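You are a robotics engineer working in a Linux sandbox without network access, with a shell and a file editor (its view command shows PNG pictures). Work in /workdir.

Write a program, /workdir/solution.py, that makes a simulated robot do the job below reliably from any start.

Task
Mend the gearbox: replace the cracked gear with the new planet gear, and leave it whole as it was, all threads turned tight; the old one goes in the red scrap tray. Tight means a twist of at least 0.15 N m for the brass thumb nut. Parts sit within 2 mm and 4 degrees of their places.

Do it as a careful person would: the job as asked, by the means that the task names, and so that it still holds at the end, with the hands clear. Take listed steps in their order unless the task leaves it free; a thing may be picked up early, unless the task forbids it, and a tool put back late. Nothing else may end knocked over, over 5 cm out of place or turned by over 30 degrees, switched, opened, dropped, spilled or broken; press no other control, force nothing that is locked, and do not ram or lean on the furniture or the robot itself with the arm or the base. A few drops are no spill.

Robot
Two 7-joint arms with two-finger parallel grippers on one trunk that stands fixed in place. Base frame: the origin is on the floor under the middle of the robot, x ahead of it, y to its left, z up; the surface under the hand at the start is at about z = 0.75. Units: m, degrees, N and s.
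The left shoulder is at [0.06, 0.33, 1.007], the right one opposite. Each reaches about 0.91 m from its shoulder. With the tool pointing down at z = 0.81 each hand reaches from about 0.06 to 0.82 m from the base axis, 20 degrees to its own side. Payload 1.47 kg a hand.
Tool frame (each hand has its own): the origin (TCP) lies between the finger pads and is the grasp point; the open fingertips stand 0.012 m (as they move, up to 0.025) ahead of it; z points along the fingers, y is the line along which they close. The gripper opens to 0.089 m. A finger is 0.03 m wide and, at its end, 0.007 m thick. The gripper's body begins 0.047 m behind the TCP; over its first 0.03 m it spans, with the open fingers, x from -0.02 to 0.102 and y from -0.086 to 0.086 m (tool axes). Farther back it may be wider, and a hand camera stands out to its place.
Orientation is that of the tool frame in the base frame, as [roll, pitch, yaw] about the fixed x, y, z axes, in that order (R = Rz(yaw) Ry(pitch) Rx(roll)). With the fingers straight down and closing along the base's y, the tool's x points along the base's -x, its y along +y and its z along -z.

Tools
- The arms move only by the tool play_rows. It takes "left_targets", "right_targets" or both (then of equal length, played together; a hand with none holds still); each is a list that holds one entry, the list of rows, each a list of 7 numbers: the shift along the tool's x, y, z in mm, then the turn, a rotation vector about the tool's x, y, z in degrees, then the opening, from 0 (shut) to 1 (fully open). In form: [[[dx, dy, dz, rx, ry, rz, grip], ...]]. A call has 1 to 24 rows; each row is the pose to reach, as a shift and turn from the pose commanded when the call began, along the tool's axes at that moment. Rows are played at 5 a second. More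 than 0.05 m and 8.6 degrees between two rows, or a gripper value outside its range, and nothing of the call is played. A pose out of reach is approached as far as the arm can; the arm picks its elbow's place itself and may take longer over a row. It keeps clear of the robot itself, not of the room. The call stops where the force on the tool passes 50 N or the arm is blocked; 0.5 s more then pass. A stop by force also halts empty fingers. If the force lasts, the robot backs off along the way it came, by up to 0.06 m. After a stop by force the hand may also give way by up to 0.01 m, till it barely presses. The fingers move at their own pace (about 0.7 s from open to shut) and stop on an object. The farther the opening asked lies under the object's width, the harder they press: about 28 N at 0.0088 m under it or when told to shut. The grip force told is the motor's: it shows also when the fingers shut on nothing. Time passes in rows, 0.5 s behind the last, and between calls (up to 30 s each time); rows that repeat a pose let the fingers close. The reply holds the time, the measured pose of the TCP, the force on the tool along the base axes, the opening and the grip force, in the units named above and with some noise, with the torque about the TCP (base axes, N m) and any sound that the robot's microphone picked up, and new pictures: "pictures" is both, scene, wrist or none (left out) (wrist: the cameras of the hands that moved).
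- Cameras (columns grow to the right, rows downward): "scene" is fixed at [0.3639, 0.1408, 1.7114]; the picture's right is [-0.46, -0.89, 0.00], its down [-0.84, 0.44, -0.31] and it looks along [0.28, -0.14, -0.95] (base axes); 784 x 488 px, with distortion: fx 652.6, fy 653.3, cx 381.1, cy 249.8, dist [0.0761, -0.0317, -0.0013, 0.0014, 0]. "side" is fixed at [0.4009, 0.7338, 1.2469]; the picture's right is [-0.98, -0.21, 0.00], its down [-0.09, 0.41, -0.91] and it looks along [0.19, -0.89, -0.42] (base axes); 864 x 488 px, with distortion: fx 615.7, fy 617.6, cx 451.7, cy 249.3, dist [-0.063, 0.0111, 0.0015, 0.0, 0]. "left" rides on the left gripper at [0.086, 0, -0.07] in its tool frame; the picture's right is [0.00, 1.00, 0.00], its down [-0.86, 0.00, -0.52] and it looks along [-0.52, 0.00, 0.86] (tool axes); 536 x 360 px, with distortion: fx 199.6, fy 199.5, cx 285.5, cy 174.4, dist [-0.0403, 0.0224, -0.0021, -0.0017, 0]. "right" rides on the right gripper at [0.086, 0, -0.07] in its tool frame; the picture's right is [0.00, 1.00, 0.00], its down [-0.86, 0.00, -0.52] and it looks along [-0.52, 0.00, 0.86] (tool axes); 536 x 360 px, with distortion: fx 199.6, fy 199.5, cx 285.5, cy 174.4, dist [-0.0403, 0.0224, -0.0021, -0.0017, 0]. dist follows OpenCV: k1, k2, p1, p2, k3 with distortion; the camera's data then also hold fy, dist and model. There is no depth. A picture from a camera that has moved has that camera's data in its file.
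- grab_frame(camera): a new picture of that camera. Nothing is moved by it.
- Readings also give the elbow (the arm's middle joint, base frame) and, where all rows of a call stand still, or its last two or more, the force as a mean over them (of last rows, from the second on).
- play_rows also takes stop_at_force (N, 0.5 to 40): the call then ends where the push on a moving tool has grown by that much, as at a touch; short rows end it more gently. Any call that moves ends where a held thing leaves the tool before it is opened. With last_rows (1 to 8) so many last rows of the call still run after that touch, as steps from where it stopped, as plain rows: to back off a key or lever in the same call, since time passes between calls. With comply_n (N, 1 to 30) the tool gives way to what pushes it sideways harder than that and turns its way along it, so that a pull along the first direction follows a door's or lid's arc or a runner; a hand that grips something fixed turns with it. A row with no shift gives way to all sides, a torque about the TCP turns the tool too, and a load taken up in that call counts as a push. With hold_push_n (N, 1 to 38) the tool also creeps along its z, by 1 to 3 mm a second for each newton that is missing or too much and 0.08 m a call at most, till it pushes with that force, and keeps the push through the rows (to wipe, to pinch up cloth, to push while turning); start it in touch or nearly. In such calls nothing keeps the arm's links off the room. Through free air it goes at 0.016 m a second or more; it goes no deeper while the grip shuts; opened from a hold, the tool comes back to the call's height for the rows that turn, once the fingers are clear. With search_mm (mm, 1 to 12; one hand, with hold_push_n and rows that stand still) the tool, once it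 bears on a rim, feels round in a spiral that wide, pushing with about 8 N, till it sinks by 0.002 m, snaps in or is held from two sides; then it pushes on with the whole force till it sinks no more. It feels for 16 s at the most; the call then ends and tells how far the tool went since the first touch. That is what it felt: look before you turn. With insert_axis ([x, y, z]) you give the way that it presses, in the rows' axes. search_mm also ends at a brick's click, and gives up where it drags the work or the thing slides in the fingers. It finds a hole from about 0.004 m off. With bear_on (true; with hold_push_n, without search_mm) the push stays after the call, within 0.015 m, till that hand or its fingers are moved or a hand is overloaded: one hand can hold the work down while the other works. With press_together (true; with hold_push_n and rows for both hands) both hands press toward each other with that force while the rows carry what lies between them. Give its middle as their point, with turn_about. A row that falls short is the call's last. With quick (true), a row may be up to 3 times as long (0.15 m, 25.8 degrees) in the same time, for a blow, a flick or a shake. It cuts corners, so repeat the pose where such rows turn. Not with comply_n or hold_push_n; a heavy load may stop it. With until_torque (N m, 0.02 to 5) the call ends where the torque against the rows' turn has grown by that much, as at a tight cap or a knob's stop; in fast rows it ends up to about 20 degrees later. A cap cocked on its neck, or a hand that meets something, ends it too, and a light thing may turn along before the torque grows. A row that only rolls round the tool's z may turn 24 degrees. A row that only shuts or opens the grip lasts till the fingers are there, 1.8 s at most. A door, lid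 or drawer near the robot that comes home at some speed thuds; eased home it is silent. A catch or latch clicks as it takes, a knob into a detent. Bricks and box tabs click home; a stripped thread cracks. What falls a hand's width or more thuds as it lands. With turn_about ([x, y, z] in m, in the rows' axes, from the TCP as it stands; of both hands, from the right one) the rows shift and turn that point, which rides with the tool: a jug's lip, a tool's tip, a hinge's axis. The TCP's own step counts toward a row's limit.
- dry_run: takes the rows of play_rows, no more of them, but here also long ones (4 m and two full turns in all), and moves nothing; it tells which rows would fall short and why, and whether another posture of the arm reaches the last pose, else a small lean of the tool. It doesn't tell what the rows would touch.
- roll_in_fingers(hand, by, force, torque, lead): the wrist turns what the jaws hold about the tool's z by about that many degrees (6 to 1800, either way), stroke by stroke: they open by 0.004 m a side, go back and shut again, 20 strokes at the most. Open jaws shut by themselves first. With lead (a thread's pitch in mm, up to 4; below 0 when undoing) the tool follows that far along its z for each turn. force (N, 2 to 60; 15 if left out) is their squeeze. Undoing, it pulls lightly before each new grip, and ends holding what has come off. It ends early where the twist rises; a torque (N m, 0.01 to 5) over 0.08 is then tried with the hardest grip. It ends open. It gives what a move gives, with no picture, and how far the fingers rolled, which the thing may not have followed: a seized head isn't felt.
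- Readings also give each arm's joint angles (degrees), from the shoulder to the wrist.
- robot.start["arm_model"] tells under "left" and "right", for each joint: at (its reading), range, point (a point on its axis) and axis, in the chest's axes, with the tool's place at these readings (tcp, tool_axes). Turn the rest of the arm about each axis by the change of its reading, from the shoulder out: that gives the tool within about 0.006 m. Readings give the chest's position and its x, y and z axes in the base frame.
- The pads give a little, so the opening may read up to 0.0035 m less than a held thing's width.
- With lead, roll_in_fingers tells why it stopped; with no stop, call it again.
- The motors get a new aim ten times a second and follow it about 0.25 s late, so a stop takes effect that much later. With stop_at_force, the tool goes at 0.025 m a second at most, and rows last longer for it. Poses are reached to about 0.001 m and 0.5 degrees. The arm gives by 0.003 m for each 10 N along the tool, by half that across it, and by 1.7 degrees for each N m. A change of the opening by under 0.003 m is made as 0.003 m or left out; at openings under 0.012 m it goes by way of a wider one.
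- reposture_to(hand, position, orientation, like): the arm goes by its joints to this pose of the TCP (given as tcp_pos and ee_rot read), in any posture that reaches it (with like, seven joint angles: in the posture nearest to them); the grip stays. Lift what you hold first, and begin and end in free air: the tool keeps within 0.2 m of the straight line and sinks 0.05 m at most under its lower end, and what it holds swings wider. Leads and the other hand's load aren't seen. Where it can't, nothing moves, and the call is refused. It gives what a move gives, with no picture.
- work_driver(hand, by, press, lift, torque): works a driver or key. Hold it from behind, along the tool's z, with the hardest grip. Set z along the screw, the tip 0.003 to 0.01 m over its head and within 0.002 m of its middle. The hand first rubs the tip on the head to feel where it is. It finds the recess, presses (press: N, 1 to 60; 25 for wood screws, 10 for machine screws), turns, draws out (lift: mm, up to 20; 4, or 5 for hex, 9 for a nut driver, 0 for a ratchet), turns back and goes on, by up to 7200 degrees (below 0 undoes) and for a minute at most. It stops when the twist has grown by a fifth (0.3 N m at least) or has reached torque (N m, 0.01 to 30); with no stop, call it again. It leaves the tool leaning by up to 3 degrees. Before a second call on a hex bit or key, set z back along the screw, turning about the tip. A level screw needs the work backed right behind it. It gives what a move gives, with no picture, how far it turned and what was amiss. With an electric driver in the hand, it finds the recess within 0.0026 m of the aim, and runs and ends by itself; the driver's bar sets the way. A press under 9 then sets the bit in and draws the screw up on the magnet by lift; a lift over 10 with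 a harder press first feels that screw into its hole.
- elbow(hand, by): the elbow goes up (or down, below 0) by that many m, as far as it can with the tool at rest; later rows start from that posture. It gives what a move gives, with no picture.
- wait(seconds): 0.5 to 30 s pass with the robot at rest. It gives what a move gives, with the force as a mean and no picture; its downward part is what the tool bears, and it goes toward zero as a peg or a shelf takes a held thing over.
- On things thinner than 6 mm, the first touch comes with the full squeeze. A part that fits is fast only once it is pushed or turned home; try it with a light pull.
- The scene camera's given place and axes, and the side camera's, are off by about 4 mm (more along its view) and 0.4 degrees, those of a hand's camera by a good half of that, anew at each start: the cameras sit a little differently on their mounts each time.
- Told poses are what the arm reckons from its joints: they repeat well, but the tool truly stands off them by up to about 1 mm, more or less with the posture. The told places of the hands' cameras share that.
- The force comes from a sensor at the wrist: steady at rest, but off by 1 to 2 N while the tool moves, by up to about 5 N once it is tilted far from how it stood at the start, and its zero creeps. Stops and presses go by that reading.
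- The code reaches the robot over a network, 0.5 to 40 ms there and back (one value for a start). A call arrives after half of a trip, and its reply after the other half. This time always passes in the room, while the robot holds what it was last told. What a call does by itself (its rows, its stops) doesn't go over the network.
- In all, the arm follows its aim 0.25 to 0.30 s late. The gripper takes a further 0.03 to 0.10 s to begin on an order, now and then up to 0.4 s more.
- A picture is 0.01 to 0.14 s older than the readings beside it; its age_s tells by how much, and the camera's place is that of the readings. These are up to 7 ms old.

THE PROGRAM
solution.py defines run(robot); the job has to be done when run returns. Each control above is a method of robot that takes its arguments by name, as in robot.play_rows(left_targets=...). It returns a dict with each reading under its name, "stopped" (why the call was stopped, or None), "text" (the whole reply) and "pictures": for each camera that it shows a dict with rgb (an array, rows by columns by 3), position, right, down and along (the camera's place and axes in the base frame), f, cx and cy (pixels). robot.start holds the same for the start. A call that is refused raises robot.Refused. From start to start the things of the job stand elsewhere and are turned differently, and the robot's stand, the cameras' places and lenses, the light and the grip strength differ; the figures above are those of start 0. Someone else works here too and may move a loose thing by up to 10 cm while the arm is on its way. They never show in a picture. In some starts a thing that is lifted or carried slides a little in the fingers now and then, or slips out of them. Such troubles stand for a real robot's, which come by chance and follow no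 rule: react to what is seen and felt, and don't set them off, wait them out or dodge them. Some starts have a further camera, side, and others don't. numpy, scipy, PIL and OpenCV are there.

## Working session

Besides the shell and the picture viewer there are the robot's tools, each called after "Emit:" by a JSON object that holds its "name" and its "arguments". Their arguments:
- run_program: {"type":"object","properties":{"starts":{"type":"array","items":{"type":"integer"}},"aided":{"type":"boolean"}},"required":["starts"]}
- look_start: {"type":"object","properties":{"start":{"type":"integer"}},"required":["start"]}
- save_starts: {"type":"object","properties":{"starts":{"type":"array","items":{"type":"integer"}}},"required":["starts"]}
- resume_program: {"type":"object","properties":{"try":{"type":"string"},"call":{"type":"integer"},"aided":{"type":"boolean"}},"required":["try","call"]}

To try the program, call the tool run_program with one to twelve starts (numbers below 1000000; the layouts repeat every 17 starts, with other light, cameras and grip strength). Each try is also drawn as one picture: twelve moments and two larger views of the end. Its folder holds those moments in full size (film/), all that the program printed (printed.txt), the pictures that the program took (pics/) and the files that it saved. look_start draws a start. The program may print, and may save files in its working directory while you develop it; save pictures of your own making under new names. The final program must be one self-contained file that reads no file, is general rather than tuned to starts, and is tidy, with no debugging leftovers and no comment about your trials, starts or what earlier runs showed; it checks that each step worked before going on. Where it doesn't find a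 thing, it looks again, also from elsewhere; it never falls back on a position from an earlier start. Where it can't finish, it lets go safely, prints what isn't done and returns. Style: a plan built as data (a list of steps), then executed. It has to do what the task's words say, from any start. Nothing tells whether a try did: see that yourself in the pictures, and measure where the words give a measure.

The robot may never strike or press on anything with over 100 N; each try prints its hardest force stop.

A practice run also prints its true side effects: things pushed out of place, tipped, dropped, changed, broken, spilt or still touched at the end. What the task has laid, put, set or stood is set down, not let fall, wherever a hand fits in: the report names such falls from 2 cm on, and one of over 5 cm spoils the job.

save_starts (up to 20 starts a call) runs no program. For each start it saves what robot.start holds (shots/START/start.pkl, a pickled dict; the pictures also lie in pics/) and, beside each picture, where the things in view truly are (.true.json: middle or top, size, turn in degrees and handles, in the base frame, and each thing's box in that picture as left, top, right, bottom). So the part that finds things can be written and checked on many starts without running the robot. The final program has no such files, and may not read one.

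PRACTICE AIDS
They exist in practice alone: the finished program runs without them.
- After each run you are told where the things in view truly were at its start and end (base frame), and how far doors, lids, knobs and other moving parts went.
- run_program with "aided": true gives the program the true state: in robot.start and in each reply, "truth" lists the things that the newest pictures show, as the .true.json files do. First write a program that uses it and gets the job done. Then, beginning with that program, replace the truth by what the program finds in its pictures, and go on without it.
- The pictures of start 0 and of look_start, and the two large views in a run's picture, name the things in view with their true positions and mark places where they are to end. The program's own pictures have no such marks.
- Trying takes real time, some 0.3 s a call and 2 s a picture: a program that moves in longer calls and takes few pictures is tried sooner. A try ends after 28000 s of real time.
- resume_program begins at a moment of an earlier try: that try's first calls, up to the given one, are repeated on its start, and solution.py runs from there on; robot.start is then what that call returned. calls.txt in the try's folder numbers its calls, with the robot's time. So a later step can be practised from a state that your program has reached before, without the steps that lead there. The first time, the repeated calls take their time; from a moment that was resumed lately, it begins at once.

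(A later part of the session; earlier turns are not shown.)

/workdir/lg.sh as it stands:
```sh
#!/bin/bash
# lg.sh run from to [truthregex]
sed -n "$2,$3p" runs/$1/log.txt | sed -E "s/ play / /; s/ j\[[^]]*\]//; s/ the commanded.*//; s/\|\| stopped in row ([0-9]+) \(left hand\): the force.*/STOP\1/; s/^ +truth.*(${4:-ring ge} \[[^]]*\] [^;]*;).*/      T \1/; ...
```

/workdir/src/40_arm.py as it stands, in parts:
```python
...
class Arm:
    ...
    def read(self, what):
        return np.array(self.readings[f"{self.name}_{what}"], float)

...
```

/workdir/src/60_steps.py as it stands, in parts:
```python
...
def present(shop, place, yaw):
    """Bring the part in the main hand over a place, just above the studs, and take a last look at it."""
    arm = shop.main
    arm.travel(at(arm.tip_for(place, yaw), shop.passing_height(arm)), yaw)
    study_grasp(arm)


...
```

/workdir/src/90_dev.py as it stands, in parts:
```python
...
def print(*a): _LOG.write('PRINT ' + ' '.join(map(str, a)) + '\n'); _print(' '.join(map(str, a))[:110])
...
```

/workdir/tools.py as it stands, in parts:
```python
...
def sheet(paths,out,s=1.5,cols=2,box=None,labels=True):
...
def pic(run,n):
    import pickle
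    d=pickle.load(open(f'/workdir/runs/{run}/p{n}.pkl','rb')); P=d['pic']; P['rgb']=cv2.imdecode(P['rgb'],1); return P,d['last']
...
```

```bash
cd /workdir; cat src/60_steps.py src/70_plan.py
```

```text
# ---------------------------------------------------------------- the steps of the job

def tuck_elbows(shop):
    for arm in shop.arms:
        arm.tuck_elbow()


def find_gearbox(shop):
    """Pick out the blue cover, and choose the arm that is to work on the gearbox."""
    def pictures():
        shop.use(None)
        yield shop.fixed_view()
        for arm in shop.arms:
            yield arm.look()
        for arm in shop.arms:
            point = np.array([0.55, 0.1 * arm.side, BENCH_Z + 0.3])
            shop.use(arm).travel(point, arm.yaw_at(point, 30))
            yield arm.look()

    for view in pictures():
        for place in shop.cover.hints(view, np.array([0.55, 0, BENCH_Z + COVER_TOP - COVER_HEIGHT]), 0.35):
            shop.centre = at(place, BENCH_Z)
            for arm in shop.arms:
                far_side = at(place + 0.025 * unit(heading(place - arm.shoulder)), shop.ceiling)
                if arm.reaches(far_side, arm.yaw_at(place, 30)):
                    shop.main, arm.leans, arm.most_swing = arm, (-60, 35), 360
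                    return
    raise Halt("no gearbox is to be seen within reach")


def measure_gearbox(shop):
    """See the nuts from several sides and touch one: that gives the studs' places and the camera's true mount."""
    arm, sightings, ears = shop.use(shop.main), [], 0
    arm.opening, arm.mount, top = 0.6, np.zeros(6), None
    for swing in (30, 150, 270, 330, 210, 90):
        yaw = arm.yaw_at(shop.centre, swing)
        arm.travel(at(shop.centre + 0.02 * unit(yaw), shop.ceiling), yaw)
        view = arm.look()
        for place in shop.cover.hints(view, shop.centre + UP * (COVER_TOP - COVER_HEIGHT), 0.03, 0.001)[:1]:
            top = at(place, shop.centre[2] + NUT_TOP)
            brass = Nut.colour(view.around(top, np.linspace(0.024, 0.036, 5))[0]).mean(1)
            shop.turn += wrap(ripple(brass, 3)[0] - shop.turn, 120)
            holes = [find_hole(view, stud, NUT_HOLE, 0.007, Nut.colour, rim=3.0) for stud in studs_of(top, shop.turn)]
            sightings += [(view, k, view.project(hole)) for k, hole in enumerate(holes) if hole is not None]
            ears += painted(view.around(at(top, shop.centre[2] + RING_TOP), [0.069, 0.071])[0], GREEN).mean(1)
            shop.centre = at(top, shop.centre[2])
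        if len(sightings) >= 7:
            break
    else:
        raise Again("the nuts did not show clearly")
    _, top, shop.turn, _ = calibrate(sightings, top, shop.turn, 0.005)

    nut = min(studs_of(top, shop.turn), key=lambda stud: apart(stud, arm.shoulder))
    yaw = arm.yaw_at(nut, 30)
    arm.opening = 0.0
    arm.travel(at(nut, shop.ceiling), yaw)
    arm.lower(nut + UP * 0.008, yaw)
    if not arm.touch(nut - UP * 0.008, yaw):
        raise Again("the nut was not where it seemed")
    top = at(top, arm.lowest)
    arm.rise(shop.ceiling)

    arm.mount, top, shop.turn, miss = calibrate(sightings, top, shop.turn, 0.0003)
    if miss > 2.5:
        raise Again("the pictures of the nuts do not agree")
    shop.centre, shop.ears = top - UP * NUT_TOP, ripple(ears, 2)[0]
    for number, nut in enumerate(shop.nuts):
        nut.seat = shop.stud(number, STUD_TOP)
        nut.stand(shop.stud(number, COVER_TOP), fitted=True)
    shop.cover.seat, shop.cover.turn = shop.centre + UP * PIN_TOP, shop.turn
    shop.cover.stand(shop.cover.seat, fitted=True)


def take_stock(shop):
    """Map the bench, find the tray and the new gear, and keep a place free for the cover."""
    views, wanted = [], (shop.tray, shop.new_gear)
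    for view in shop.overviews(shop.main):
        views.append(view)
        shop.map_bench(views)
        for part in wanted:
            seen = [(apart(hint, view.place), hint) for view in views for hint in shop.hints(part, view)[:1]]
            part.place = min(seen, key=lambda s: s[0], default=(0, None))[1]
        if len(views) > 3 and all(part.place is not None for part in wanted):
            for place, radius in [(part.place, part.radius) for part in wanted] + [(shop.centre, 0.075)]:
                shop.clutter &= shop.beyond(place, radius + 0.025)
            spot = shop.free_spot(shop.cover, shop.centre + [-0.03, 0, 0], lambda spot: shop.easy(shop.main, shop.cover, spot))
            if spot is not None:
                shop.kept[shop.cover] = spot
                return
    raise Halt("the scrap tray, the new gear or room for the cover is not to be seen")


def stroke_ends(arm, stud):
    """The least and the greatest yaw that the wrist allows over a stud."""
    return sorted(arm.yaw_at(stud, swing) for swing in (24, 336))


def on_thread(arm):
    """Pull lightly at the nut in the hand: one that is on its thread does not come along."""
    before = arm.tip
    arm.move(before + UP * 0.003)
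    arm.held.fitted = arm.tip[2] - before[2] < 0.001
    if arm.held.fitted:
        arm.move(before)
    return arm.held.fitted


def grip_nut(shop, nut, yaw):
    """Take a nut that is on its stud, with the wrist rolled to `yaw`; if it is in the hand, it is let go first."""
    arm, tip = shop.use(shop.main), nut.place + UP * nut.clearance
    if arm.held:
        arm.held = None
        arm.grip(nut.opening)
        arm.spin(yaw - arm.yaw)
        arm.move(tip, yaw, 0)
    else:
        arm.opening = nut.opening
        arm.travel(at(tip, shop.ceiling), yaw)
        arm.lower(tip, yaw)
    arm.seize(nut)


def turn_nut(shop, nut, yaw, **stops):
    """Turn the nut in the hand till the hand stands at `yaw`, following the thread."""
    arm = shop.main
    before = arm.yaw
    stopped = arm.spin(yaw - before, rise=THREAD_PITCH * (yaw - before) / 360, **stops)
    height = nut.place[2] + THREAD_PITCH * (arm.yaw - before) / 360
    nut.place = at(nut.place, np.clip(height, shop.centre[2] + COVER_TOP, shop.centre[2] + STUD_TOP))
    return stopped


def take_off_nut(shop, number):
    arm, nut = shop.main, shop.nuts[number]
    first, last = stroke_ends(arm, nut.seat)
    for _ in range(12):
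        if not nut.fitted:
            return
        grip_nut(shop, nut, first)
        turn_nut(shop, nut, last)
        if not on_thread(arm):
            shop.put_aside(arm)
    raise Halt(f"{nut.name} does not come off")


def lift_out(shop, part, tip, yaw):
    """Take a part that sits on the pins, and draw it straight up."""
    arm = shop.use(shop.main)
    arm.opening = PIN_OPENING
    arm.travel(at(tip, shop.ceiling), yaw)
    arm.lower(tip, yaw)
    arm.seize(part)
    part.fitted = False
    if arm.move(at(tip, shop.passing_height(arm)), yaw, 0, step=0.005, stop_at_force=12):
        part.astray = True
        arm.release()
        raise Again(f"{part.name} sticks")


def handy_yaw(arm, point, yaws):
    """Of several yaws, the one that needs the least roll from the wrist's rest."""
    return min((yaw for yaw in yaws if 12 <= arm.swing(point, yaw) <= 348), key=lambda yaw: arm.swing(point, yaw))


def take_off_cover(shop):
    arm, cover = shop.main, shop.cover
    if cover.fitted:
        yaw = handy_yaw(arm, shop.centre, shop.turn + np.array([0, 120, 240]))
        lift_out(shop, cover, cover.place + cover.grip_circle * unit(yaw) + UP * 0.0015, yaw)
        shop.put_aside(arm)


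def look_into_gearbox(shop):
    """Pictures from straight above the gearbox, with the hand turned another way for each."""
    arm = shop.use(shop.main)
    for swing in (30, 150, 270):
        yaw, arm.opening = arm.yaw_at(shop.centre, swing), 0.6
        arm.travel(at(shop.centre + 0.06 * unit(yaw), shop.ceiling), yaw)
        yield arm.look()


def find_cracked_gear(shop):
    """The cracked gear is the one planet that has not the colour of the new one; the others show how the teeth mesh."""
    old, new, seats = shop.old_gear, shop.new_gear, [shop.stud(k, PLATE_TOP) for k in range(3)]
    for view in look_into_gearbox(shop):
        faces = np.array([view.around(seat + UP * TEETH_HEIGHT, [0.012, 0.014])[0] for seat in seats])
        warmth = np.median((faces[..., 0] - faces[..., 2]) / (faces[..., 0] + 25), axis=(1, 2))
        gap, *sound = np.argsort(warmth)
        if warmth[sound[0]] > max(0.2, 2 * warmth[gap]):
            break
    else:
        raise Again("it is not clear which gear is the cracked one")
    shop.gap, old.seat, new.seat = int(gap), seats[gap], seats[gap]
    old.stand(old.seat, fitted=True)
    one, other = (new.teeth(view, seats[k]) - shop.turn - 120 * k for k in sound)
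    new.mesh = one + wrap(other - one, new.PITCH) / 2


def hub_grip(shop, gear):
    """Fingertips and yaw for a gear that is down on its pin; the gear learns how it must sit in the fingers for that."""
    arm, seat, outward = shop.main, gear.seat, shop.turn + 120 * shop.gap
    yaw = handy_yaw(arm, seat, [outward, outward + 180])
    gear.set_back, gear.swing = abs(gear.set_back) * (1 if yaw == outward else -1), arm.swing(seat, yaw)
    return seat - gear.set_back * unit(yaw) + UP * (TEETH_HEIGHT + 0.003), yaw


def in_tray(shop):
    """Look whether the cracked gear lies in the tray."""
    tray, gear, view = shop.tray, shop.old_gear, shop.locate(shop.tray)
    return tray.holds(view, gear) or gear.measure(view, tray.place + UP * TRAY_FLOOR, 0.025) is not None


def scrap_cracked_gear(shop):
    arm, gear, tray = shop.main, shop.old_gear, shop.tray
    if in_tray(shop) and not gear.fitted:
        return
    if gear.fitted:
        lift_out(shop, gear, *hub_grip(shop, gear))
        if shop.best_grip(arm, tray, 0) is None:
            shop.put_aside(arm, shop.arms)
    if not arm.held:
        gear.swing = 35.0
        shop.locate(gear)
        grips = (shop.best_grip(arm, gear, lean) for lean in LEANS for arm in shop.arms if shop.best_grip(arm, tray, lean))
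        grip = next(filter(None, grips), None)
        if grip is None:
            shop.fetch(gear)
            shop.put_aside(shop.main, shop.arms)
            raise Again("no hand reached both the cracked gear and the tray")
        shop.take(gear, grip)
        arm = grip.arm
    _, _, tip, yaw, lean = shop.best_grip(arm, tray, round(arm.lean / 5) * 5)
    arm.travel(at(tip, shop.passing_height(arm)), yaw, lean)
    found = tray.measure(arm.glance(), tray.place, 0.02)
    if found is None:
        raise Again("the tray is not where it was")
    tray.place, tray.turn = found
    shop.set_down(arm, tray.place + UP * TRAY_FLOOR)
    if not in_tray(shop):
        raise Again("the cracked gear is not to be seen in the tray")


def study_grasp(arm):
    """See how the part in the hand lies in the fingers."""
    found = arm.held.measure_held(arm.glance(), *arm.grasp())
    if found is None:
        raise Again(f"{arm.held.name} does not lie right in the fingers")
    arm.note_grasp(*found)


def present(shop, place, yaw):
    """Bring the part in the main hand over a place, just above the studs, and take a last look at it."""
    arm = shop.main
    arm.travel(at(arm.tip_for(place, yaw), shop.passing_height(arm)), yaw)
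    study_grasp(arm)


def feel_for_hole(arm, radius):
    arm.play([np.zeros(6)] * 4, hold_push_n=4, search_mm=radius)


def fit_new_gear(shop):
    arm, gear, seat = shop.main, shop.new_gear, shop.new_gear.seat
    if gear.fitted:
        return
    _, yaw = hub_grip(shop, gear)
    shop.fetch(gear)
    present(shop, seat, yaw)
    yaw += wrap(gear.mesh - arm.lag, gear.PITCH)
    aim = arm.tip_for(seat, yaw)
    arm.move(at(aim, arm.tip[2]), yaw, 0)
    arm.lower(aim + UP * (PIN_TOP - PLATE_TOP + 0.004), yaw)
    arm.touch(aim - UP * 0.003, yaw)
    if arm.tip[2] - aim[2] > TEETH_HEIGHT + 0.004:
        feel_for_hole(arm, 2)
        arm.touch(at(arm.tip, aim[2] - 0.003), yaw)
    for nudge in (3, -3, 6, -6, 9, -9):
        if arm.tip[2] - aim[2] > 0.002:
            arm.move(arm.tip + UP * 0.002)
            arm.move(arm.tip_for(at(seat, arm.grasp()[0][2]), yaw + nudge), yaw + nudge, 0)
            arm.touch(at(arm.tip, aim[2] - 0.003), yaw + nudge)
    if arm.tip[2] - aim[2] > 0.002:
        raise Again("the new gear does not go down on its pin")
    arm.release()
    gear.place, gear.fitted = seat, arm.touch(arm.tip - UP * 0.006, arm.yaw) and arm.lowest < seat[2] + TEETH_HEIGHT + 0.002
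    gear.astray = not gear.fitted
    arm.rise(shop.ceiling)
    if gear.astray:
        raise Again("the new gear does not sit on the plate")


def fit_cover(shop):
    arm, cover, seat = shop.main, shop.cover, shop.cover.seat
    if cover.fitted:
        return
    yaw = handy_yaw(arm, seat, shop.turn + np.array([0, 120, 240]))
    cover.swing = arm.swing(seat, yaw)
    shop.fetch(cover)
    as_it_was = shop.turn - arm.lag
    if arm.reaches(arm.tip_for(seat, as_it_was), as_it_was):
        yaw = as_it_was
    present(shop, seat, yaw)
    yaw += wrap(shop.turn - yaw - arm.lag, 120)
    lean = arm.upright if abs(arm.upright) > 1.5 else 0
    aim = arm.tip_for(seat, yaw, lean)
    arm.move(at(aim, arm.tip[2] - 0.001), yaw, lean)
    arm.touch(aim - UP * 0.003, yaw, lean)
    if arm.tip[2] - aim[2] > 0.002:
        feel_for_hole(arm, 3)
        arm.touch(at(arm.tip, aim[2] - 0.003), yaw, lean)
    if arm.tip[2] - aim[2] > 0.002:
        raise Again("the cover does not go down on the studs")
    arm.release()
    arm.rise(shop.centre[2] + STUD_TOP + 0.015)
    top = shop.centre + UP * COVER_TOP
    arm.opening = 0.0
    arm.move(at(top, arm.tip[2]), yaw, 0)
    cover.fitted = arm.touch(top - UP * 0.005, yaw, force=4) and arm.lowest < top[2] + 0.002
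    cover.place, cover.turn, cover.astray = seat, shop.turn, not cover.fitted
    arm.rise(shop.ceiling)
    if cover.astray:
        raise Again("the cover does not sit on the pins")


def start_nut(shop, nut, stud):
    """Set the nut in the hand on its stud and turn it till it has caught the thread."""
    arm, missed = shop.main, False
    last, first = stroke_ends(arm, stud)
    for _ in range(4):
        present(shop, stud, first)
        aim = arm.tip_for(stud, first)
        arm.move(aim + UP * 0.008, first, 0)
        if not arm.touch(aim - UP * 0.005, first, force=2):
            break
        if arm.tip[2] - aim[2] > 0.0015:
            arm.offset[2] += arm.tip[2] - aim[2]    # it has slid down in the fingers, and so seemed to lie off to one side
            study_grasp(arm)
            arm.move(arm.tip_for(stud, first), first, 0)
        if missed:
            feel_for_hole(arm, 3)
        arm.play([[0, 0, 1, 0, 0, 0]])
        nut.place, missed = stud, True
        turn_nut(shop, nut, last, until_torque=0.1)
        if on_thread(arm):
            return
    raise Again(f"{nut.name} did not catch its thread")


def twist_home(arm):
    """Tighten in small steps. Returns the greatest twist felt, which stays small if the nut is not yet down."""
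    most = 0.0
    for count in range(16):
        arm.spin(-4, step=2)
        twist = arm.read("torque")[2]
        if twist > TWIST or (most > 0.17 and twist < most - 0.02) or (count > 9 and most < 0.05):
            return max(most, twist)
        most = max(most, twist)
    return most


def screw_on_nut(shop, number):
    arm, nut = shop.main, shop.nuts[number]
    last, first = stroke_ends(arm, nut.seat)
    if nut.fitted:
        grip_nut(shop, nut, first)
        turn_nut(shop, nut, last, until_torque=0.1)
        on_thread(arm)
    else:
        nut.swing = arm.swing(nut.seat, first)
        shop.fetch(nut)
    if not nut.fitted:
        start_nut(shop, nut, nut.seat)
    for _ in range(12):
        grip_nut(shop, nut, first)
        if turn_nut(shop, nut, last, until_torque=0.1):
            if arm.yaw - last < 70:
                grip_nut(shop, nut, first)
            if twist_home(arm) > 0.165:
                break
    else:
        raise Halt(f"{nut.name} does not get tight")
    if nut.place[2] > shop.centre[2] + COVER_TOP + 0.0015:
        take_off_nut(shop, number)
        raise Again(f"{nut.name} jammed before it was down")
    arm.held = None
    arm.grip(nut.opening)
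    arm.rise(shop.ceiling)


def look_over(shop):
    """Check that every nut shows where it belongs, and that the cracked gear is still in the tray."""
    scrap_cracked_gear(shop)
    unseen = shop.nuts
    for view in look_into_gearbox(shop):
        unseen = [nut for nut in unseen if nut.measure(view, at(nut.seat, shop.centre[2] + COVER_TOP), 0.004) is None]
        if not unseen:
            return
    raise Halt(f"{unseen[0].name} does not show in its place")


def stand_back(shop):
    shop.use(None)

# ---------------------------------------------------------------- the plan

def make_plan(swapped=False):
    """The job as a list of steps: what each does, the function that does it, and that function's arguments.

    With `swapped`, the new gear is in already, and the gearbox is only opened and closed once more.
    """
    prepare = [
        ("tuck the elbows in", tuck_elbows),
        ("find the gearbox", find_gearbox),
        ("measure the gearbox", measure_gearbox),
        ("find the tray, the new gear and room to work", take_stock),
    ]
    open_up = [
        *[(f"take off nut {k + 1}", take_off_nut, k) for k in range(3)],
        ("take off the cover", take_off_cover),
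    ]
    swap = [
        ("find the cracked gear", find_cracked_gear),
        ("put the cracked gear in the tray", scrap_cracked_gear),
        ("fit the new gear", fit_new_gear),
    ]
    close_up = [
        ("put the cover back", fit_cover),
        *[(f"screw on nut {k + 1} and tighten it", screw_on_nut, k) for k in range(3)],
        ("look the work over", look_over),
        ("stand back", stand_back),
    ]
    return open_up + close_up if swapped else prepare + open_up + swap + close_up


def clear_hands(shop):
    """Bring both hands up out of the work, empty and at ease: what they hold is put down on the bench."""
    for arm in shop.arms:
        if arm.held and arm.held.fitted:
            arm.release()
        if shop.centre is not None and arm.tip[2] < shop.ceiling - 0.003:
            arm.rise(shop.ceiling, stop_at_force=15)
        if arm.cramped:
            arm.park()
            arm.tuck_elbow()
        if arm.held:
            arm.held.astray = True
            shop.put_aside(arm)


def attempt(shop, step, arguments):
    """Do one step with empty hands and nothing lying astray, and try afresh after a mishap."""
    for _ in range(8):
        try:
            clear_hands(shop)
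            for part in shop.parts:
                if part.astray and not (part.covered and shop.cover.fitted):
                    retrieve(shop, part)
            return step(shop, *arguments)
        except Again as mishap:
            reason = mishap
            print(f"trying again: {mishap}")
    raise Halt(reason)


def give_up(shop):
    """Let go of everything, on the bench or else on whatever is below, and stand back."""
    troubles = (Again, Halt, shop.robot.Refused)
    with suppress(*troubles):
        clear_hands(shop)
    for arm in shop.arms:
        with suppress(*troubles):
            if arm.held:
                arm.move(at(arm.tip, BENCH_Z), step=0.005, stop_at_force=3)
                arm.release()
        with suppress(*troubles):
            arm.park()


def run(robot):
    shop, plan, reopened = Workshop(robot), make_plan(), 0
    while plan:
        _, step, *arguments = plan[0]
        try:
            attempt(shop, step, arguments)
            plan.pop(0)
        except (Halt, robot.Refused) as reason:
            if isinstance(reason, Trapped) and reopened < 2:
                print(f"opening the gearbox again: {reason}")
                plan, reopened = make_plan(swapped=True), reopened + 1
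            else:
                give_up(shop)
                print(f"stopped: {reason}; not done: {', '.join(name for name, *_ in plan)}")
                return
    print("the gearbox is mended")
```

```bash
cd /workdir; W=420 ./lg.sh 021_start30 268 300 'zzz' | cut -c1-600; grep -n "truth" runs/021_start30/log.txt | sed -n '1p;20,60p' | grep -o "^[0-9]*:\|\(sun\|planet\|ring\|new\|crack\)[^;]*;" | tr '\n' ' ' | sed 's/ \([0-9]*:\)/\n\1/g' | cut -c1-260 | uniq -f1 | head -20; cat tools.py | head -60
```

```text
 #198 t326 l n4 [0.3,0,-106.9,0,-0.1,0,0.4] -> [486.2,-118.6,997.0] [-180.0,0.1,110.0] F[-0.1,0.1,-0.3] T01 w35.5 
 #199 t329 l n13 [0,0,0,0,0,291.5,0.4] -> [486.0,-119.0,997.0] [-180.0,0,178.2] F[0.1,0,-0.9] T0.01 w35.5 
 #200 t333 l n15 [116.2,405.5,-145.6,-0.1,0,-29.4,0.4] -> [380.3,289.9,1142.7] [179.9,0,-152.0] F[0,0.1,-0.8] T0.01 w35.5 
 #201 t334 repo l n1 [] -> [380.1,289.5,1142.9] [179.8,0,-152.0] F[-0.2,0.1,-0.9] T0.01 w35.5 
 #202 t338 l n16 [-60.1,-382.2,251.5,0.2,0,28.1,0.3] -> [612.3,-19.1,891.7] [180.0,0,-179.9] F[-0.1,-0.1,-0.7] T0.0 w24.8 
 #203 t341 l n5 [0,0,41.8,0,0,0,0.3] -> [612.5,-18.7,849.2] [180.0,-0.1,-179.9] F[-0.1,0,-0.8] T0.01 w24.8 stop_at_force=6
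 #204 t343 l n1 [0,0,0,0,0,0,0] -> [612.6,-18.8,849.3] [180.0,0,-179.8] F[-0.5,0.3,0.8] T0.0 w16.8 
 #205 t344 l n5 [0.1,0,-23.3,0,0,0.1,0] -> [612.8,-18.6,872.1] [180.0,0,179.8] F[0.2,0,-0.8] T0.0 w16.8 stop_at_force=12
 free_spot(,cover,[386.2  11.1 752. ],) = [386.2  11.1 752. ]
 #206 t346 l n7 [200.1,25.1,0,0,0,9.9,0] -> [412.3,7.1,871.6] [179.9,0,170.1] F[0,0.1,-0.8] T0.0 w16.8 
 #207 t348 l n3 [0,-0.1,62.7,0,0,0,0] -> [412.2,6.2,807.9] [179.9,-0.1,170.0] F[-0.4,0.3,-1.0] T0.0 w16.8 
 #208 t349 l n3 [0,0,21.8,0,0,0,0] -> [413.1,6.1,787.0] [179.9,0,170.0] F[0,-0.2,-1.0] T0.01 w16.8 stop_at_force=6
 #209 t352 l n16 [0.1,0,16.0,0,0,0,0] -> [413.0,5.9,777.2] [180.0,0,170.0] F[-0.2,0,-0.3] T0.0 w16.8 stop_at_force=2.5 STOP12
 #210 t353 l n1 [0,0,0,0,0,0,0.3] -> [412.9,5.9,777.2] [180.0,0,170.0] F[-0.1,0.1,-0.6] T0.0 w26.9 
 #211 t354 l n4 [0.1,0,-112.8,0,0,0,0.3] -> [411.7,6.7,890.1] [180.0,0,170.1] F[-0.1,0.1,-0.6] T01 w26.9 
 set_down(,left,[386.2  11.1 752. ]) = None
STEP 8 find_cracked_gear[] after call 211 t354
 #212 t357 l n8 [-234.8,12.3,0,0,0,-6.4,0.6] -> [646.6,-22.0,890.6] [-179.7,0,176.4] F[0.2,0,-0.3] T0.01 w52.9 
 #213 t358 l n2 [0,0,0,0,0,0,0.6] -> [646.2,-22.4,890.3] [-179.7,0.1,176.3] F[0.1,0.1,-0.5] T0.0 w52.9 pictures=wrist
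 truth sun gea [586,-20,811] -90/0; planet  [616,-20,811] 10/0; planet  [426,-91,760] 101/0; planet  [571,-46,811] -110/0; ring ge [586,-20,811] -90/0; gearbox [387,10,754] -100/0; brass t [646,100,759] -89/0; brass t [436,100,757] -64/0; brass t [485,-120,759] -77/0; cracked [571,6,811] 130/0; red scr [543,101,763] -17/0
 teeth(new gear,pic213,[616.2 -18.9 801. ]) = -9.477
 teeth(new gear,pic213,[571.1 -44.9 801. ]) = 9.627
STEP 9 scrap_cracked_gear[] after call 213 t358
 #214 t359 l n5 [91.7,117.2,-0.1,-0.1,0,-3.6,0.4] -> [561.4,100.2,890.6] [-179.9,0.1,179.8] F[0.1,0.3,-0.1] T0.0 w36.0 
 #215 t360 l n2 [0,0,0,0,0,0,0.4] -> [562.0,100.5,889.9] [179.9,0,179.9] F[-0.2,0.2,-0.8] T0.0 w36.0 pictures=wrist
 truth sun gea [586,-20,811] -90/0; planet  [616,-20,811] 10/0; planet  [426,-91,760] 101/0; planet  [571,-46,811] -110/0; ring ge [586,-20,811] -90/0; gearbox [387,10,754] -100/0; brass t [646,100,759] -89/0; brass t [436,100,757] -64/0; brass t [485,-120,759] -77/0; cracked [571,6,811] 130/0; red scr [543,101,763] -17/0
 measure(scrap tray,pic215,[541.9 100.2 752. ],0.018) = ([541.9 101.3 752. ],162.6)
 look_closely(,scrap tray,[541.9 100.2 752. ]) = (pic215,True)
 locate(,scrap tray) = pic215
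 measure(cracked gear,pic215,[541.9 101.3 755. ],0.025) = None
 #216 t362 l n4 [0,0,0,0,0,-75.0,0.3] -> [561.9,100.3,889.5] [179.9,-0.1,-104.7] F[0,0.1,-0.8] T0.0 w24.8 
 #217 t364 l n6 [89.7,-35.2,0,0,0,-44.9,0.3] -> [572.6,4.2,890.2] [179.9,0.1,-60.1] F[0.2,0.2,-0.6] T0.0 w24.8 
 #218 t366 l n6 [0,-0.1,52.0,0,0,0,0.3] -> [572.7,5.0,837.8] [180.0,0.1,-60.2] F[0.2,0.2,-0.6] T0.0 w24.8 stop_at_force=6
8: sun gea [586, -20, 811] -90/0; planet  [616, -20, 811] 10/0; planet  [426, -91, 760] 101/0; planet  [571, -46, 811] -110/0; ring ge [586, -20, 811] -90/0;
427: sun gea [586, -20, 811] -131/0; planet  [616, -20, 811] 38/0; planet  [571, 6, 811] 135/0; planet  [571, -46, 811] -86/0; ring ge [587, -12, 817] -88/6; cracked [544, 100, 766] -95/0;
474: sun gea [586, -20, 811] -131/0; planet  [616, -20, 811] 37/0; planet  [571, 6, 811] 135/0; planet  [571, -46, 811] -86/0; ring ge [587, -12, 817] -89/6; cracked [544, 100, 766] -95/0;
534: sun gea [586, -20, 811] -130/0; planet  [616, -20, 811] 36/0; planet  [571, 6, 811] 135/0; planet  [571, -46, 811] -86/0; ring ge [587, -12, 817] -89/6; cracked [544, 100, 766] -95/0;
595: sun gea [586, -20, 811] -130/0; planet  [616, -20, 811] 36/0; planet  [571, 6, 811] 135/0; planet  [571, -46, 811] -87/0; ring ge [587, -12, 817] -89/6; cracked [544, 100, 766] -95/0;
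655: sun gea [586, -20, 811] -129/0; planet  [616, -20, 811] 35/0; planet  [571, 6, 811] 135/0; planet  [571, -46, 811] -87/0; ring ge [588, -12, 817] -89/6; cracked [544, 100, 766] -95/0;
716: sun gea [586, -20, 811] -129/0; planet  [616, -20, 811] 35/0; planet  [571, 6, 811] 135/0; planet  [571, -46, 811] -87/0; ring ge [588, -12, 817] -90/6; cracked [544, 100, 766] -95/0;
777: sun gea [586, -20, 811] -128/0; planet  [616, -20, 811] 34/0; planet  [571, 6, 811] 135/0; planet  [571, -46, 811] -87/0; ring ge [588, -12, 817] -90/6; cracked [544, 100, 766] -95/0;
815: sun gea [586, -20, 811] -128/0; planet  [616, -20, 811] 34/0; planet  [571, 6, 811] 135/0; planet  [571, -46, 811] -87/0; ring ge [588, -12, 817] -90/6; cracked [544, 100, 766] -95/0; 
import cv2, numpy as np
def crop(path, box, s, out):
    im=cv2.imread(path); l,t,r,b=box
    cv2.imwrite(out, cv2.resize(im[t:b,l:r],None,fx=s,fy=s,interpolation=cv2.INTER_CUBIC))
def sheet(paths,out,s=1.5,cols=2,box=None,labels=True):
    ims=[]
    for p in paths:
        im=cv2.imread(p) if isinstance(p,str) else p
        if box: l,t,r,b=box; im=im[t:b,l:r]
        im=cv2.resize(im,None,fx=s,fy=s,interpolation=cv2.INTER_CUBIC)
        if labels and isinstance(p,str): cv2.putText(im,p.split('/')[-1][:-4],(4,16),0,0.5,(0,255,255),1)
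        ims.append(im)
    H=max(i.shape[0] for i in ims); W=max(i.shape[1] for i in ims)
    ims=[cv2.copyMakeBorder(i,0,H-i.shape[0],0,W-i.shape[1],0) for i in ims]
    while len(ims)%cols: ims.append(ims[0]*0)
    cv2.imwrite(out,np.vstack([np.hstack(ims[i:i+cols]) for i in range(0,len(ims),cols)]))
def pic(run,n):
    import pickle
    d=pickle.load(open(f'/workdir/runs/{run}/p{n}.pkl','rb')); P=d['pic']; P['rgb']=cv2.imdecode(P['rgb'],1); return P,d['last']
def state(run,k):
    import pickle,zlib,base64
    return pickle.loads(zlib.decompress(base64.b64decode(open(f'/workdir/runs/{run}/state{k}.txt').read())))
```

```bash
cd /workdir; cat src/30_parts.py
```

```text
# ---------------------------------------------------------------- the parts

Drum = namedtuple("Drum", "radius low high inner off heading", defaults=(0.0, 0.0, 0.0))


@lru_cache(maxsize=None)
def surface(drums, step):
    """Points about `step` apart on upright cylinders or tubes, each `off` the origin at its heading."""
    def ticks(first, last):
        return np.linspace(first, last, int((last - first) / step) + 2)

    points = []
    for radius, low, high, inner, off, bearing in drums:
        profile = {(r, z) for z in (low, high) for r in ticks(inner, radius)}
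        profile |= {(r, z) for r in (inner, radius) for z in ticks(low, high) if r}
        points += [r * spokes(int(2 * np.pi * r / step) + 1) + UP * z + off * unit(bearing) for r, z in sorted(profile)]
    return np.vstack(points)


class Part:
    """A loose part: `place` is the middle of its underside, `turn` the heading of a tooth, spoke or long side.

    `hints` gives places where a wide picture may show it; `measure` gives place and turn from a close one.
    """
    radius = height = width = opening = bore = 0.0
    drums = ()          # its shape, with the bulk of it first
    ledge = 0.0         # height of what lies under the fingertips beside the grip
    clearance = 0.002   # how far the fingertips stay above that
    grip_circle = 0.0   # how far from its middle it is gripped
    slack = 0.12        # more opening for the hand whose camera's mount has not been measured

    def __init__(self, name, paint):
        self.name, self.paint, self.place, self.turn = name, paint, None, 0.0
        self.tilt = Rotation.identity()
        self.seat = None        # where it belongs in the gearbox
        self.fitted = False
        self.astray = False     # fallen, so that it may lie anywhere and anyhow
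        self.covered = False    # fallen, and not to be had while the cover is on
        self.missed = []        # tool axes with which it was tried in vain since it fell
        self.swing = 35.0       # the roll of the wrist with which it is best picked up

    @property
    def axis(self):
        return self.tilt.apply(UP)

    def tipped(self, yaw):
        """By how much its top is tipped toward a heading."""
        return float(np.degrees(np.arctan2(self.axis @ unit(yaw), self.axis[2])))

    def lay(self, place, rotation):
        """Note a pose that may be any way up."""
        self.place, self.tilt = place, Rotation.align_vectors([rotation.apply(UP)], [UP])[0]
        self.turn = heading((self.tilt.inv() * rotation).apply(unit(0)))

    def stand(self, place, fitted=False):
        self.place, self.tilt, self.fitted = place, Rotation.identity(), fitted
        self.astray, self.covered, self.missed = False, False, []

    def posed(self, points):
        return self.place + (self.tilt * Rotation.from_euler("z", self.turn, degrees=True)).apply(points)

    def points(self, step=0.004):
        return self.posed(surface(self.drums, step))

    def confirm(self, views):
        """Put right what the outline of a fallen part leaves in doubt."""

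    def put_lean(self, upright, leans):
        """The lean, out of a range, at which to let go of the part, given the lean at which it would be upright."""
        return np.clip(upright, *leans)

    def handles(self):
        """The pieces by which it can be gripped after a fall."""
        return self.drums

    def grips(self):
        """Each way to take the part: the hand's yaw, the point under the fingertips, and how much worse it is."""
        return [(yaw, self.place, 0) for yaw in range(0, 360, 10)]

    def measure_held(self, view, place, turn):
        """Place and turn of the part in the hand, given where it is thought to be; None if it does not show there."""
        return self.measure(view, place, 0.007)

    def hints(self, view, centre, half):
        plan = view.plan(centre + UP * 0.7 * self.height, half, 0.002)
        colour = self.colour(plan.rgb) * plan.seen
        score = plan.band(colour, 0.3 * self.radius, 0.8 * self.radius) - plan.band(
            colour, self.radius + 0.008, self.radius + 0.014)
        return [at(point, centre[2]) for point in plan.peaks(score, 0.3, 1.8 * self.radius)]


class Nut(Part):
    radius, height, width, opening, bore = NUT_RADIUS, NUT_HEIGHT, 2 * NUT_RADIUS, 0.40, NUT_HOLE
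    drums = (Drum(NUT_RADIUS, COLLAR_HEIGHT, NUT_HEIGHT), Drum(COLLAR_RADIUS, 0, COLLAR_HEIGHT))
    clearance = 0.0035

    @staticmethod
    def colour(rgb):
        """Brass, or the glare of its polished face."""
        return np.maximum(painted(rgb, BRASS), glaring(rgb))

    def measure(self, view, guess, reach):
        hole = find_hole(view, guess + UP * self.height, NUT_HOLE, reach, self.colour, rim=3.0)
        return None if hole is None else (hole - UP * self.height, 0.0)

    def confirm(self, views):
        """A nut that lies flat has much the same outline either way up; but on its head, its far edge seems nearer its hole."""
        middle, radii, edges = self.posed(UP * self.height / 2), np.linspace(0.0045, 0.0135, 19), []
        for view in views if abs(self.axis[2]) > 0.94 else []:
            hole = find_hole(view, middle + UP * self.height / 2, NUT_HOLE, 0.004, self.colour, rim=3.0)
            if hole is not None:
                away = spokes(72) @ unit(heading(hole - view.place)) > 0.96
                rgb = view.around(hole, radii)[0][away].mean(0)
                edges.append(radii[1 + np.argmax(np.linalg.norm(rgb[2:] - rgb[:-2], axis=1))])
        if edges and (np.median(edges) > 0.01) != (self.axis[2] > 0):
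            self.lay(2 * middle - self.place, self.tilt * Rotation.from_euler("x", np.pi))


class Gear(Part):
    radius, height, width, opening, bore = GEAR_RADIUS, GEAR_HEIGHT, 2 * HUB_RADIUS, 0.33, BORE_RADIUS
    ledge = TEETH_HEIGHT
    drums = (Drum(GEAR_RADIUS, 0, TEETH_HEIGHT), Drum(HUB_RADIUS, TEETH_HEIGHT, GEAR_HEIGHT))
    PITCH, PROPPED = 360 / GEAR_TEETH, 134

    def __init__(self, name, paint):
        super().__init__(name, paint)
        self.mesh = 0.0         # angle from the hand's yaw to a tooth that the gearbox wants
        self.set_back = 0.003   # the hub is held off the fingers' middle, so that they clear the ring gear

    def colour(self, rgb):
        if self.paint != PALE:
            return painted(rgb, ORANGE)
        low, high = rgb.min(-1), rgb.max(-1)
        return (low > 0.65 * high) * (low / np.percentile(low, 40).clip(15) - 1).clip(0, 1) ** 0.5

    def face(self, rgb):
        if self.paint == PALE:
            return 1.0 * (rgb.min(-1) > 0.6 * rgb.max(-1))
        return np.maximum(painted(rgb, WARM), glaring(rgb))

    def teeth(self, view, place):
        """Heading of a tooth, from the gear's outline; in a slanting view, from the side that faces the camera."""
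        edges = [view.around(place + UP * z, np.linspace(0.0178, 0.0192, 4), 8 * GEAR_TEETH)[0] for z in (0, TEETH_HEIGHT)]
        tooth = np.min([((rgb[..., 0] - rgb[..., 1]) / (rgb[..., 0] + 25)).clip(0).mean(1) for rgb in edges], 0)
        slanting = apart(view.place, place) > 0.4 * (view.place[2] - place[2])
        off = abs(wrap(np.arange(len(tooth)) * 360 / len(tooth) - heading(view.place - place)))
        return ripple(tooth, GEAR_TEETH, (1 - off / 40).clip(0) if slanting else 1.0)[0]

    def measure(self, view, guess, reach):
        bore = find_hole(view, guess + UP * self.height, BORE_RADIUS, reach, self.face, rim=1.9)
        return None if bore is None else (bore - UP * self.height, self.teeth(view, bore - UP * self.height))

    def put_lean(self, upright, leans):
        """On its edge it would topple; if it cannot be righted at once, it is left propped on its hub."""
        left = upright - np.clip(upright, *leans)
        return np.clip(upright - np.sign(left) * self.PROPPED * (abs(left) > 60), *leans)

    def on_pin(self):
        """Whether it lies so close to its stud that the stud must pass through its bore."""
        disc = self.posed(UP * TEETH_HEIGHT / 2)
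        return self.seat is not None and apart(disc, self.seat) < 0.006 and disc[2] < self.seat[2] + STUD_TOP - PLATE_TOP

    def grips(self):
        yaws = self.turn - self.mesh + self.PITCH * np.arange(GEAR_TEETH)
        return [(yaw, self.place - more * self.set_back * unit(yaw), 2 * (more - 1)) for yaw in yaws for more in (1, 2.5)]


class Cover(Part):
    radius, height, width, opening, bore = RING_RADIUS, COVER_HEIGHT, BOSS_WIDTH, 0.30, BORE_RADIUS
    bosses = tuple(Drum(BOSS_WIDTH / 2, 0, COVER_HEIGHT, 0, STUD_CIRCLE, bearing) for bearing in (0, 120, 240))
    drums = (Drum(RING_RADIUS, 0, COVER_HEIGHT, COVER_INNER), *bosses,
             *[Drum(SPOKE_WIDTH / 2, 0, COVER_HEIGHT, 0, off, bearing) for off in (0.004, 0.011, 0.018, 0.042) for bearing in (0, 120, 240)])
    grip_circle, slack = 0.026, 0.0

    @staticmethod
    def colour(rgb):
        return painted(rgb, BLUE)

    def hints(self, view, centre, half, step=0.002):
        plan = view.plan(centre + UP * self.height, half + 0.075, step)
        blue = self.colour(plan.rgb) * plan.seen
        score = plan.band(blue, COVER_INNER, self.radius) - plan.band(blue, 0.064, 0.072) - 0.4 * plan.band(blue, 0.016, 0.04)
        score *= np.linalg.norm(plan.points - at(centre, plan.points[0, 0, 2]), axis=-1) < 1.42 * half
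        return [at(point, centre[2]) for point in plan.peaks(score, 0.3, 0.1)]

    def measure(self, view, guess, reach):
        for place in self.hints(view, guess, reach, 0.001)[:1]:
            top = place + UP * self.height
            blue = self.colour(view.around(top, np.linspace(0.016, 0.042, 8))[0]).mean(1)
            turn = self.turn + wrap(ripple(blue, 3)[0] - self.turn, 120)
            return self.by_holes(view, place, turn) or (place, turn)
        return None

    def measure_held(self, view, place, turn):
        """From the two holes away from the fingers; how far apart they seem tells how much the cover sags."""
        wanted = sorted(studs_of(place + UP * self.height, turn), key=lambda point: apart(point, view.place))[:2]
        holes = [find_hole(view, point, COVER_HOLE, 0.005, self.colour, rim=2.6) for point in wanted]
        if any(hole is None for hole in holes):
            return None
        one, other = view.place + (holes - view.place) * apart(*wanted) / apart(*holes)
        twist, sag = wrap(heading(one - other) - heading(wanted[0] - wanted[1])), wanted[0][2] - one[2]
        ahead = unit(heading(place - np.mean(wanted, 0)) + twist)
        tipped = -np.degrees(sag / (self.grip_circle + STUD_CIRCLE / 2))
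        middle = (one + other) / 2 + STUD_CIRCLE / 2 * (ahead - UP * np.radians(tipped))
        down = -UP - ahead * np.radians(tipped)
        return (middle + self.height * down, turn + twist, tipped) if abs(tipped) < 10 else None

    def lay(self, place, rotation):
        """It looks the same with either face up, and after each third of a turn."""
        if rotation.apply(UP)[2] < 0:
            place, rotation = place + rotation.apply(UP * self.height), rotation * Rotation.from_euler("x", np.pi)
        before = self.turn
        super().lay(place, rotation)
        self.turn = before + wrap(self.turn - before, 120)

    def by_holes(self, view, place, turn):
        """Place and turn from the holes for the studs, or None if fewer than two of them show."""
        wanted = np.array(studs_of(place + UP * self.height, turn))
        holes = [find_hole(view, point, COVER_HOLE, 0.005, self.colour, rim=2.6) for point in wanted]
        pairs = [(k, hole) for k, hole in enumerate(holes) if hole is not None]
        if len(pairs) < 2:
            return None
        fit = least_squares(lambda q: np.concatenate([(studs_of(at(q, 0), q[2])[k] - hole)[:2] * 1000 for k, hole in pairs]),
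                            [*place[:2], turn], x_scale=[0.001, 0.001, 1])
        return (at(fit.x, place[2]), float(fit.x[2])) if abs(fit.fun).max() < 0.8 else None

    def grips(self):
        return [(yaw, self.place + self.grip_circle * unit(yaw), 0) for yaw in self.turn + np.array([0, 120, 240])]

    def handles(self):
        rim = (RING_RADIUS - COVER_INNER) / 2
        return [*self.bosses, *[Drum(rim, 0, COVER_HEIGHT, 0, RING_RADIUS - rim, bearing) for bearing in range(0, 360, 30)]]


class Tray(Part):
    radius, height = np.hypot(*TRAY_SIZE) / 2, TRAY_HEIGHT

    def patches(self, view, centre, half, paint):
        """The patches of that paint, largest first: area, middle, heading of the long side, and lengths of the sides."""
        plan = view.plan(centre + UP * self.height, half, 0.002)
        red = morph(((painted(plan.rgb, paint) > 0.5) & plan.seen).astype(np.uint8), cv2.MORPH_OPEN, 1, cv2.MORPH_RECT)
        outlines = cv2.findContours(red, cv2.RETR_EXTERNAL, cv2.CHAIN_APPROX_SIMPLE)[0]
        for outline in sorted(outlines, key=cv2.contourArea, reverse=True):
            middle, sides, angle = cv2.minAreaRect(outline)
            yield (cv2.contourArea(outline) * plan.step ** 2, at(plan.points[0, 0, :2] + np.array(middle) * plan.step, centre[2]),
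                   angle + 90 * (sides[1] > sides[0]), (np.sort(sides)[::-1] + 1) * plan.step)

    def hints(self, view, centre, half):
        return [middle for area, middle, _, _ in self.patches(view, centre, half, RED) if area > 0.2 * np.prod(TRAY_SIZE)]

    def measure(self, view, guess, reach):
        """Glare may bleach the tray, so pink will do where red gives no patch of its size."""
        for paint in (RED, PINK):
            for _, middle, turn, sides in self.patches(view, guess, reach + 0.09, paint):
                if abs(sides - TRAY_SIZE).max() < 0.012:
                    return middle, turn
        return None

    def inside(self, points):
        x, y = (abs((points - self.place) @ unit(self.turn + a)) for a in (0, 90))
        return (x < TRAY_SIZE[0] / 2 - 0.004) & (y < TRAY_SIZE[1] / 2 - 0.004) & (points[..., 2] < self.place[2] + self.height)

    def holds(self, view, part):
        """Whether the tray's floor shows a patch that is not red, as large as that part."""
        plan = view.plan(self.place + UP * 0.01, self.radius, 0.001)
        inside = self.inside(plan.points) & plan.seen
        pale = (plan.rgb.min(-1) > 0.6 * plan.rgb.max(-1)) & (plan.rgb.min(-1) > 1.5 * np.median(plan.rgb.min(-1)[inside]))
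        return (pale & inside).sum() * plan.step ** 2 > 0.3 * np.pi * part.radius ** 2

    def points(self, step=0.004):
        long, short = np.diag([*TRAY_SIZE, 0])[:2] / 2
        rim = [side * a + f * b for a, b in ((long, short), (short, long)) for side in (-1, 1)
               for f in np.linspace(-1, 1, int(TRAY_SIZE[0] / step) + 2)]
        return self.posed(np.vstack([rim + UP * z for z in np.linspace(0, self.height, int(self.height / step) + 2)]))
```

```bash
cd /workdir; cat > t_fitlog.py <<'E'
import re,glob,sys
for d in sorted(glob.glob('runs/0[12][0-9]_start*')):
    if d[5:8]<sys.argv[1]: continue
    try: L=open(d+'/log.txt').read().split('\n')
    except: continue
    on=False; out=[]; pres=False
    for l in L:
        if l.startswith('STEP'):
            on='fit_new_gear' in l; pres=False
        if on and 'present(' in l: pres=True; out.append('|')
        if on and pres and 'stop_at_force=2.5' in l:
            m=re.search(r'-> \[([^\]]*)\].*?F\[([^\]]*)\]',l)
            z=float(m.group(1).split(',')[2]); F=[float(x) for x in m.group(2).split(',')]
            out.append(f"{z:.1f}{'*' if 'stopped in' in l else ''}({(F[0]**2+F[1]**2)**.5:.1f})")
        if on and 'search_mm' in l: out.append('S')
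    print(d[5:],' '.join(out)[:200])
E
python3 t_fitlog.py 018; python3 - <<'E'
import sys; sys.path.insert(0,'/workdir')
from tools import *
ims=[pic('021_start30',n)[0]['rgb'][:,:,::-1].copy() for n in (213,244)]
import glob
print(sorted(glob.glob('runs/021_start30/p*.pkl'))[:80])
sheet([i[60:300,150:420] for i in ims],'v/a.png',s=3)
E
```

```text
018_start10 | 787.4*(0.4) | 853.7*(1.7) S 838.3*(0.4) 836.4*(0.6)
018_start12 | 855.4*(0.9) S 838.3*(0.3) 836.4*(0.3)
018_start13 | 859.2*(0.4) S 838.2*(0.2) 836.2*(0.4)
018_start14 | 797.7(1.9) 789.1*(1.5) 787.3*(1.7) | 859.1*(1.8) S 846.9*(2.1) 846.6*(1.7) 844.8*(2.4) 847.7*(2.0) 849.6*(2.6) 848.7*(2.9) 852.4*(1.8) 788.7*(2.0) 785.1*(1.6) | 847.4(2.1) 838.4*(1.9) 836.4*(2.1)
018_start15 | 870.1(0.6) 849.8(0.2) 836.1*(0.4)
018_start16 
018_start6 | 869.1(0.4) 849.5(0.4) 836.1*(0.6)
018_start7 | 847.5(0.8) 838.2*(0.7) 836.1*(0.6)
019_start0 | 797.2(2.0) 789.4*(2.4) 786.9*(0.1) | 847.3(0.3) 837.9*(0.3) 835.9*(0.1)
019_start1 | 789.7(1.2) 789.7*(1.2) 796.3(0.4) 784.7*(0.5) 787.5(1.2) 776.1*(1.2) 784.4*(0.3) | 847.4*(0.2) 847.5*(0.4) 847.4*(0.0) 847.1*(0.4) 847.5*(0.1) 837.4*(0.1) 835.5*(0.2)
019_start11 | 848.0(0.6) 838.2*(0.4) 835.9*(0.5)
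019_start14 | 847.8(1.3) 838.5*(1.4) 836.5*(0.7)
019_start16 | 858.2*(0.3) S 837.8*(0.1) 836.2*(0.3)
019_start3 | 787.0*(0.8) | 847.9(0.9) 838.4*(0.5) 836.1*(1.0)
019_start5 | 786.6*(0.4) 787.1*(0.4) | 857.9*(1.9) S 837.8*(0.4) 836.0*(0.6)
019_start8 | 792.6(2.2) 782.4*(2.4) 786.9*(0.5) | 859.1*(1.5) S 838.3*(0.6) 835.9*(0.5)
020_start18 | 859.0*(1.9) S 838.1*(1.8) 836.1*(1.3)
020_start19 | 847.1(0.3) 838.1*(0.1) 835.8*(0.1)
020_start20 | 855.7*(1.0) S 837.3*(0.7) 836.2*(0.4)
020_start21 | 858.3*(0.1) S 838.6*(0.5) 836.3*(0.3)
020_start22 | 847.7(0.7) 838.7*(0.4) 836.1*(1.2)
020_start23 | 846.7(0.3) 836.6*(0.3) 834.5*(0.4)
020_start24 | 848.0(0.5) 838.5*(0.9) 836.2*(0.2)
020_start25 | 847.7(0.5) 838.2*(0.3) 836.2*(0.1)
020_start26 | 847.6(2.5) 838.6*(1.4) 836.4*(0.6)
020_start27 | 858.0*(0.5) S 837.7*(0.7) 835.7*(0.8)
020_start28 | 847.3(0.3) 837.0*(0.4) 835.1*(0.4)
020_start29 | 855.3*(0.6) S 837.6*(0.4) 835.8*(0.4)
021_start24 | 857.8*(0.6) S 838.2*(0.3) 836.1*(0.3)
021_start27 | 857.7*(0.4) S 837.5*(0.6) 835.8*(0.5)
021_start30 | 847.6(0.2) 846.0*(1.2) 843.8*(1.0) 842.6*(3.5) 843.1*(1.4) 842.1*(4.4) 840.1*(4.3) 838.5*(3.9) 836.1*(0.2)
021_start31 | 848.1*(0.3) 846.9*(0.5) 837.4*(0.1) 835.8*(0.2)
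021_start32 | 857.9*(0.9) S 837.4*(0.3) 835.8*(0.3)
021_start33 | 847.2(1.1) 837.9*(0.9) 835.9*(0.4)
021_start34 | 847.6(0.5) 838.2*(0.6) 835.9*(0.3)
021_start35 | 857.9*(0.9) S 838.4*(0.1) 836.3*(0.2)
021_start38 | 847.0(0.9) 838.2*(0.8) 836.1*(0.6)
021_start41 | 846.1(0.3) 836.7*(0.2) 835.6*(0.5)
['runs/021_start30/p11.pkl', 'runs/021_start30/p14.pkl', 'runs/021_start30/p213.pkl', 'runs/021_start30/p215.pkl', 'runs/021_start30/p222.pkl', 'runs/021_start30/p23.pkl', 'runs/021_start30/p232.pkl', 'runs/021_start30/p236.pkl', 'runs/021_start30/p244.pkl', 'runs/021_start30/p25.pkl', 'runs/021_start30/p27.pkl', 'runs/021_start30/p273.pkl', 'runs/021_start30/p281.pkl', 'runs/021_start30/p29.pkl', 'runs/021_start30/p297.pkl', 'runs/021_start30/p300.pkl', 'runs/021_start30/p303.pkl', 'runs/021_start30/p307.pkl', 'runs/021_start30/p310.pkl', 'runs/021_start30/p318.pkl', 'runs/021_start30/p333.pkl', 'runs/021_start30/p336.pkl', 'runs/021_start30/p339.pkl', 'runs/021_start30/p343.pkl', 'runs/021_start30/p346.pkl', 'runs/021_start30/p354.pkl', 'runs/021_start30/p369.pkl', 'runs/021_start30/p372.pkl', 'runs/021_start30/p375.pkl', 'runs/021_start30/p379.pkl', 'runs/021_start30/p382.pkl', 'runs/021_start30/p390.pkl', 'runs/021_start30/p406.pkl', 'runs/021_start30/p409.pkl', 'runs/021_start30/p412.pkl', 'runs/021_start30/p416.pkl', 'runs/021_start30/p419.pkl', 'runs/021_start30/p427.pkl', 'runs/021_start30/p442.pkl', 'runs/021_start30/p445.pkl', 'runs/021_start30/p448.pkl', 'runs/021_start30/p452.pkl', 'runs/021_start30/p455.pkl', 'runs/021_start30/p463.pkl', 'runs/021_start30/p479.pkl', 'runs/021_start30/p482.pkl', 'runs/021_start30/p485.pkl', 'runs/021_start30/p489.pkl', 'runs/021_start30/p492.pkl', 'runs/021_start30/p5.pkl', 'runs/021_start30/p500.pkl', 'runs/021_start30/p516.pkl',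 'runs/021_start30/p519.pkl', 'runs/021_start30/p522.pkl', 'runs/021_start30/p526.pkl', 'runs/021_start30/p529.pkl', 'runs/021_start30/p537.pkl', 'runs/021_start30/p7.pkl']
```

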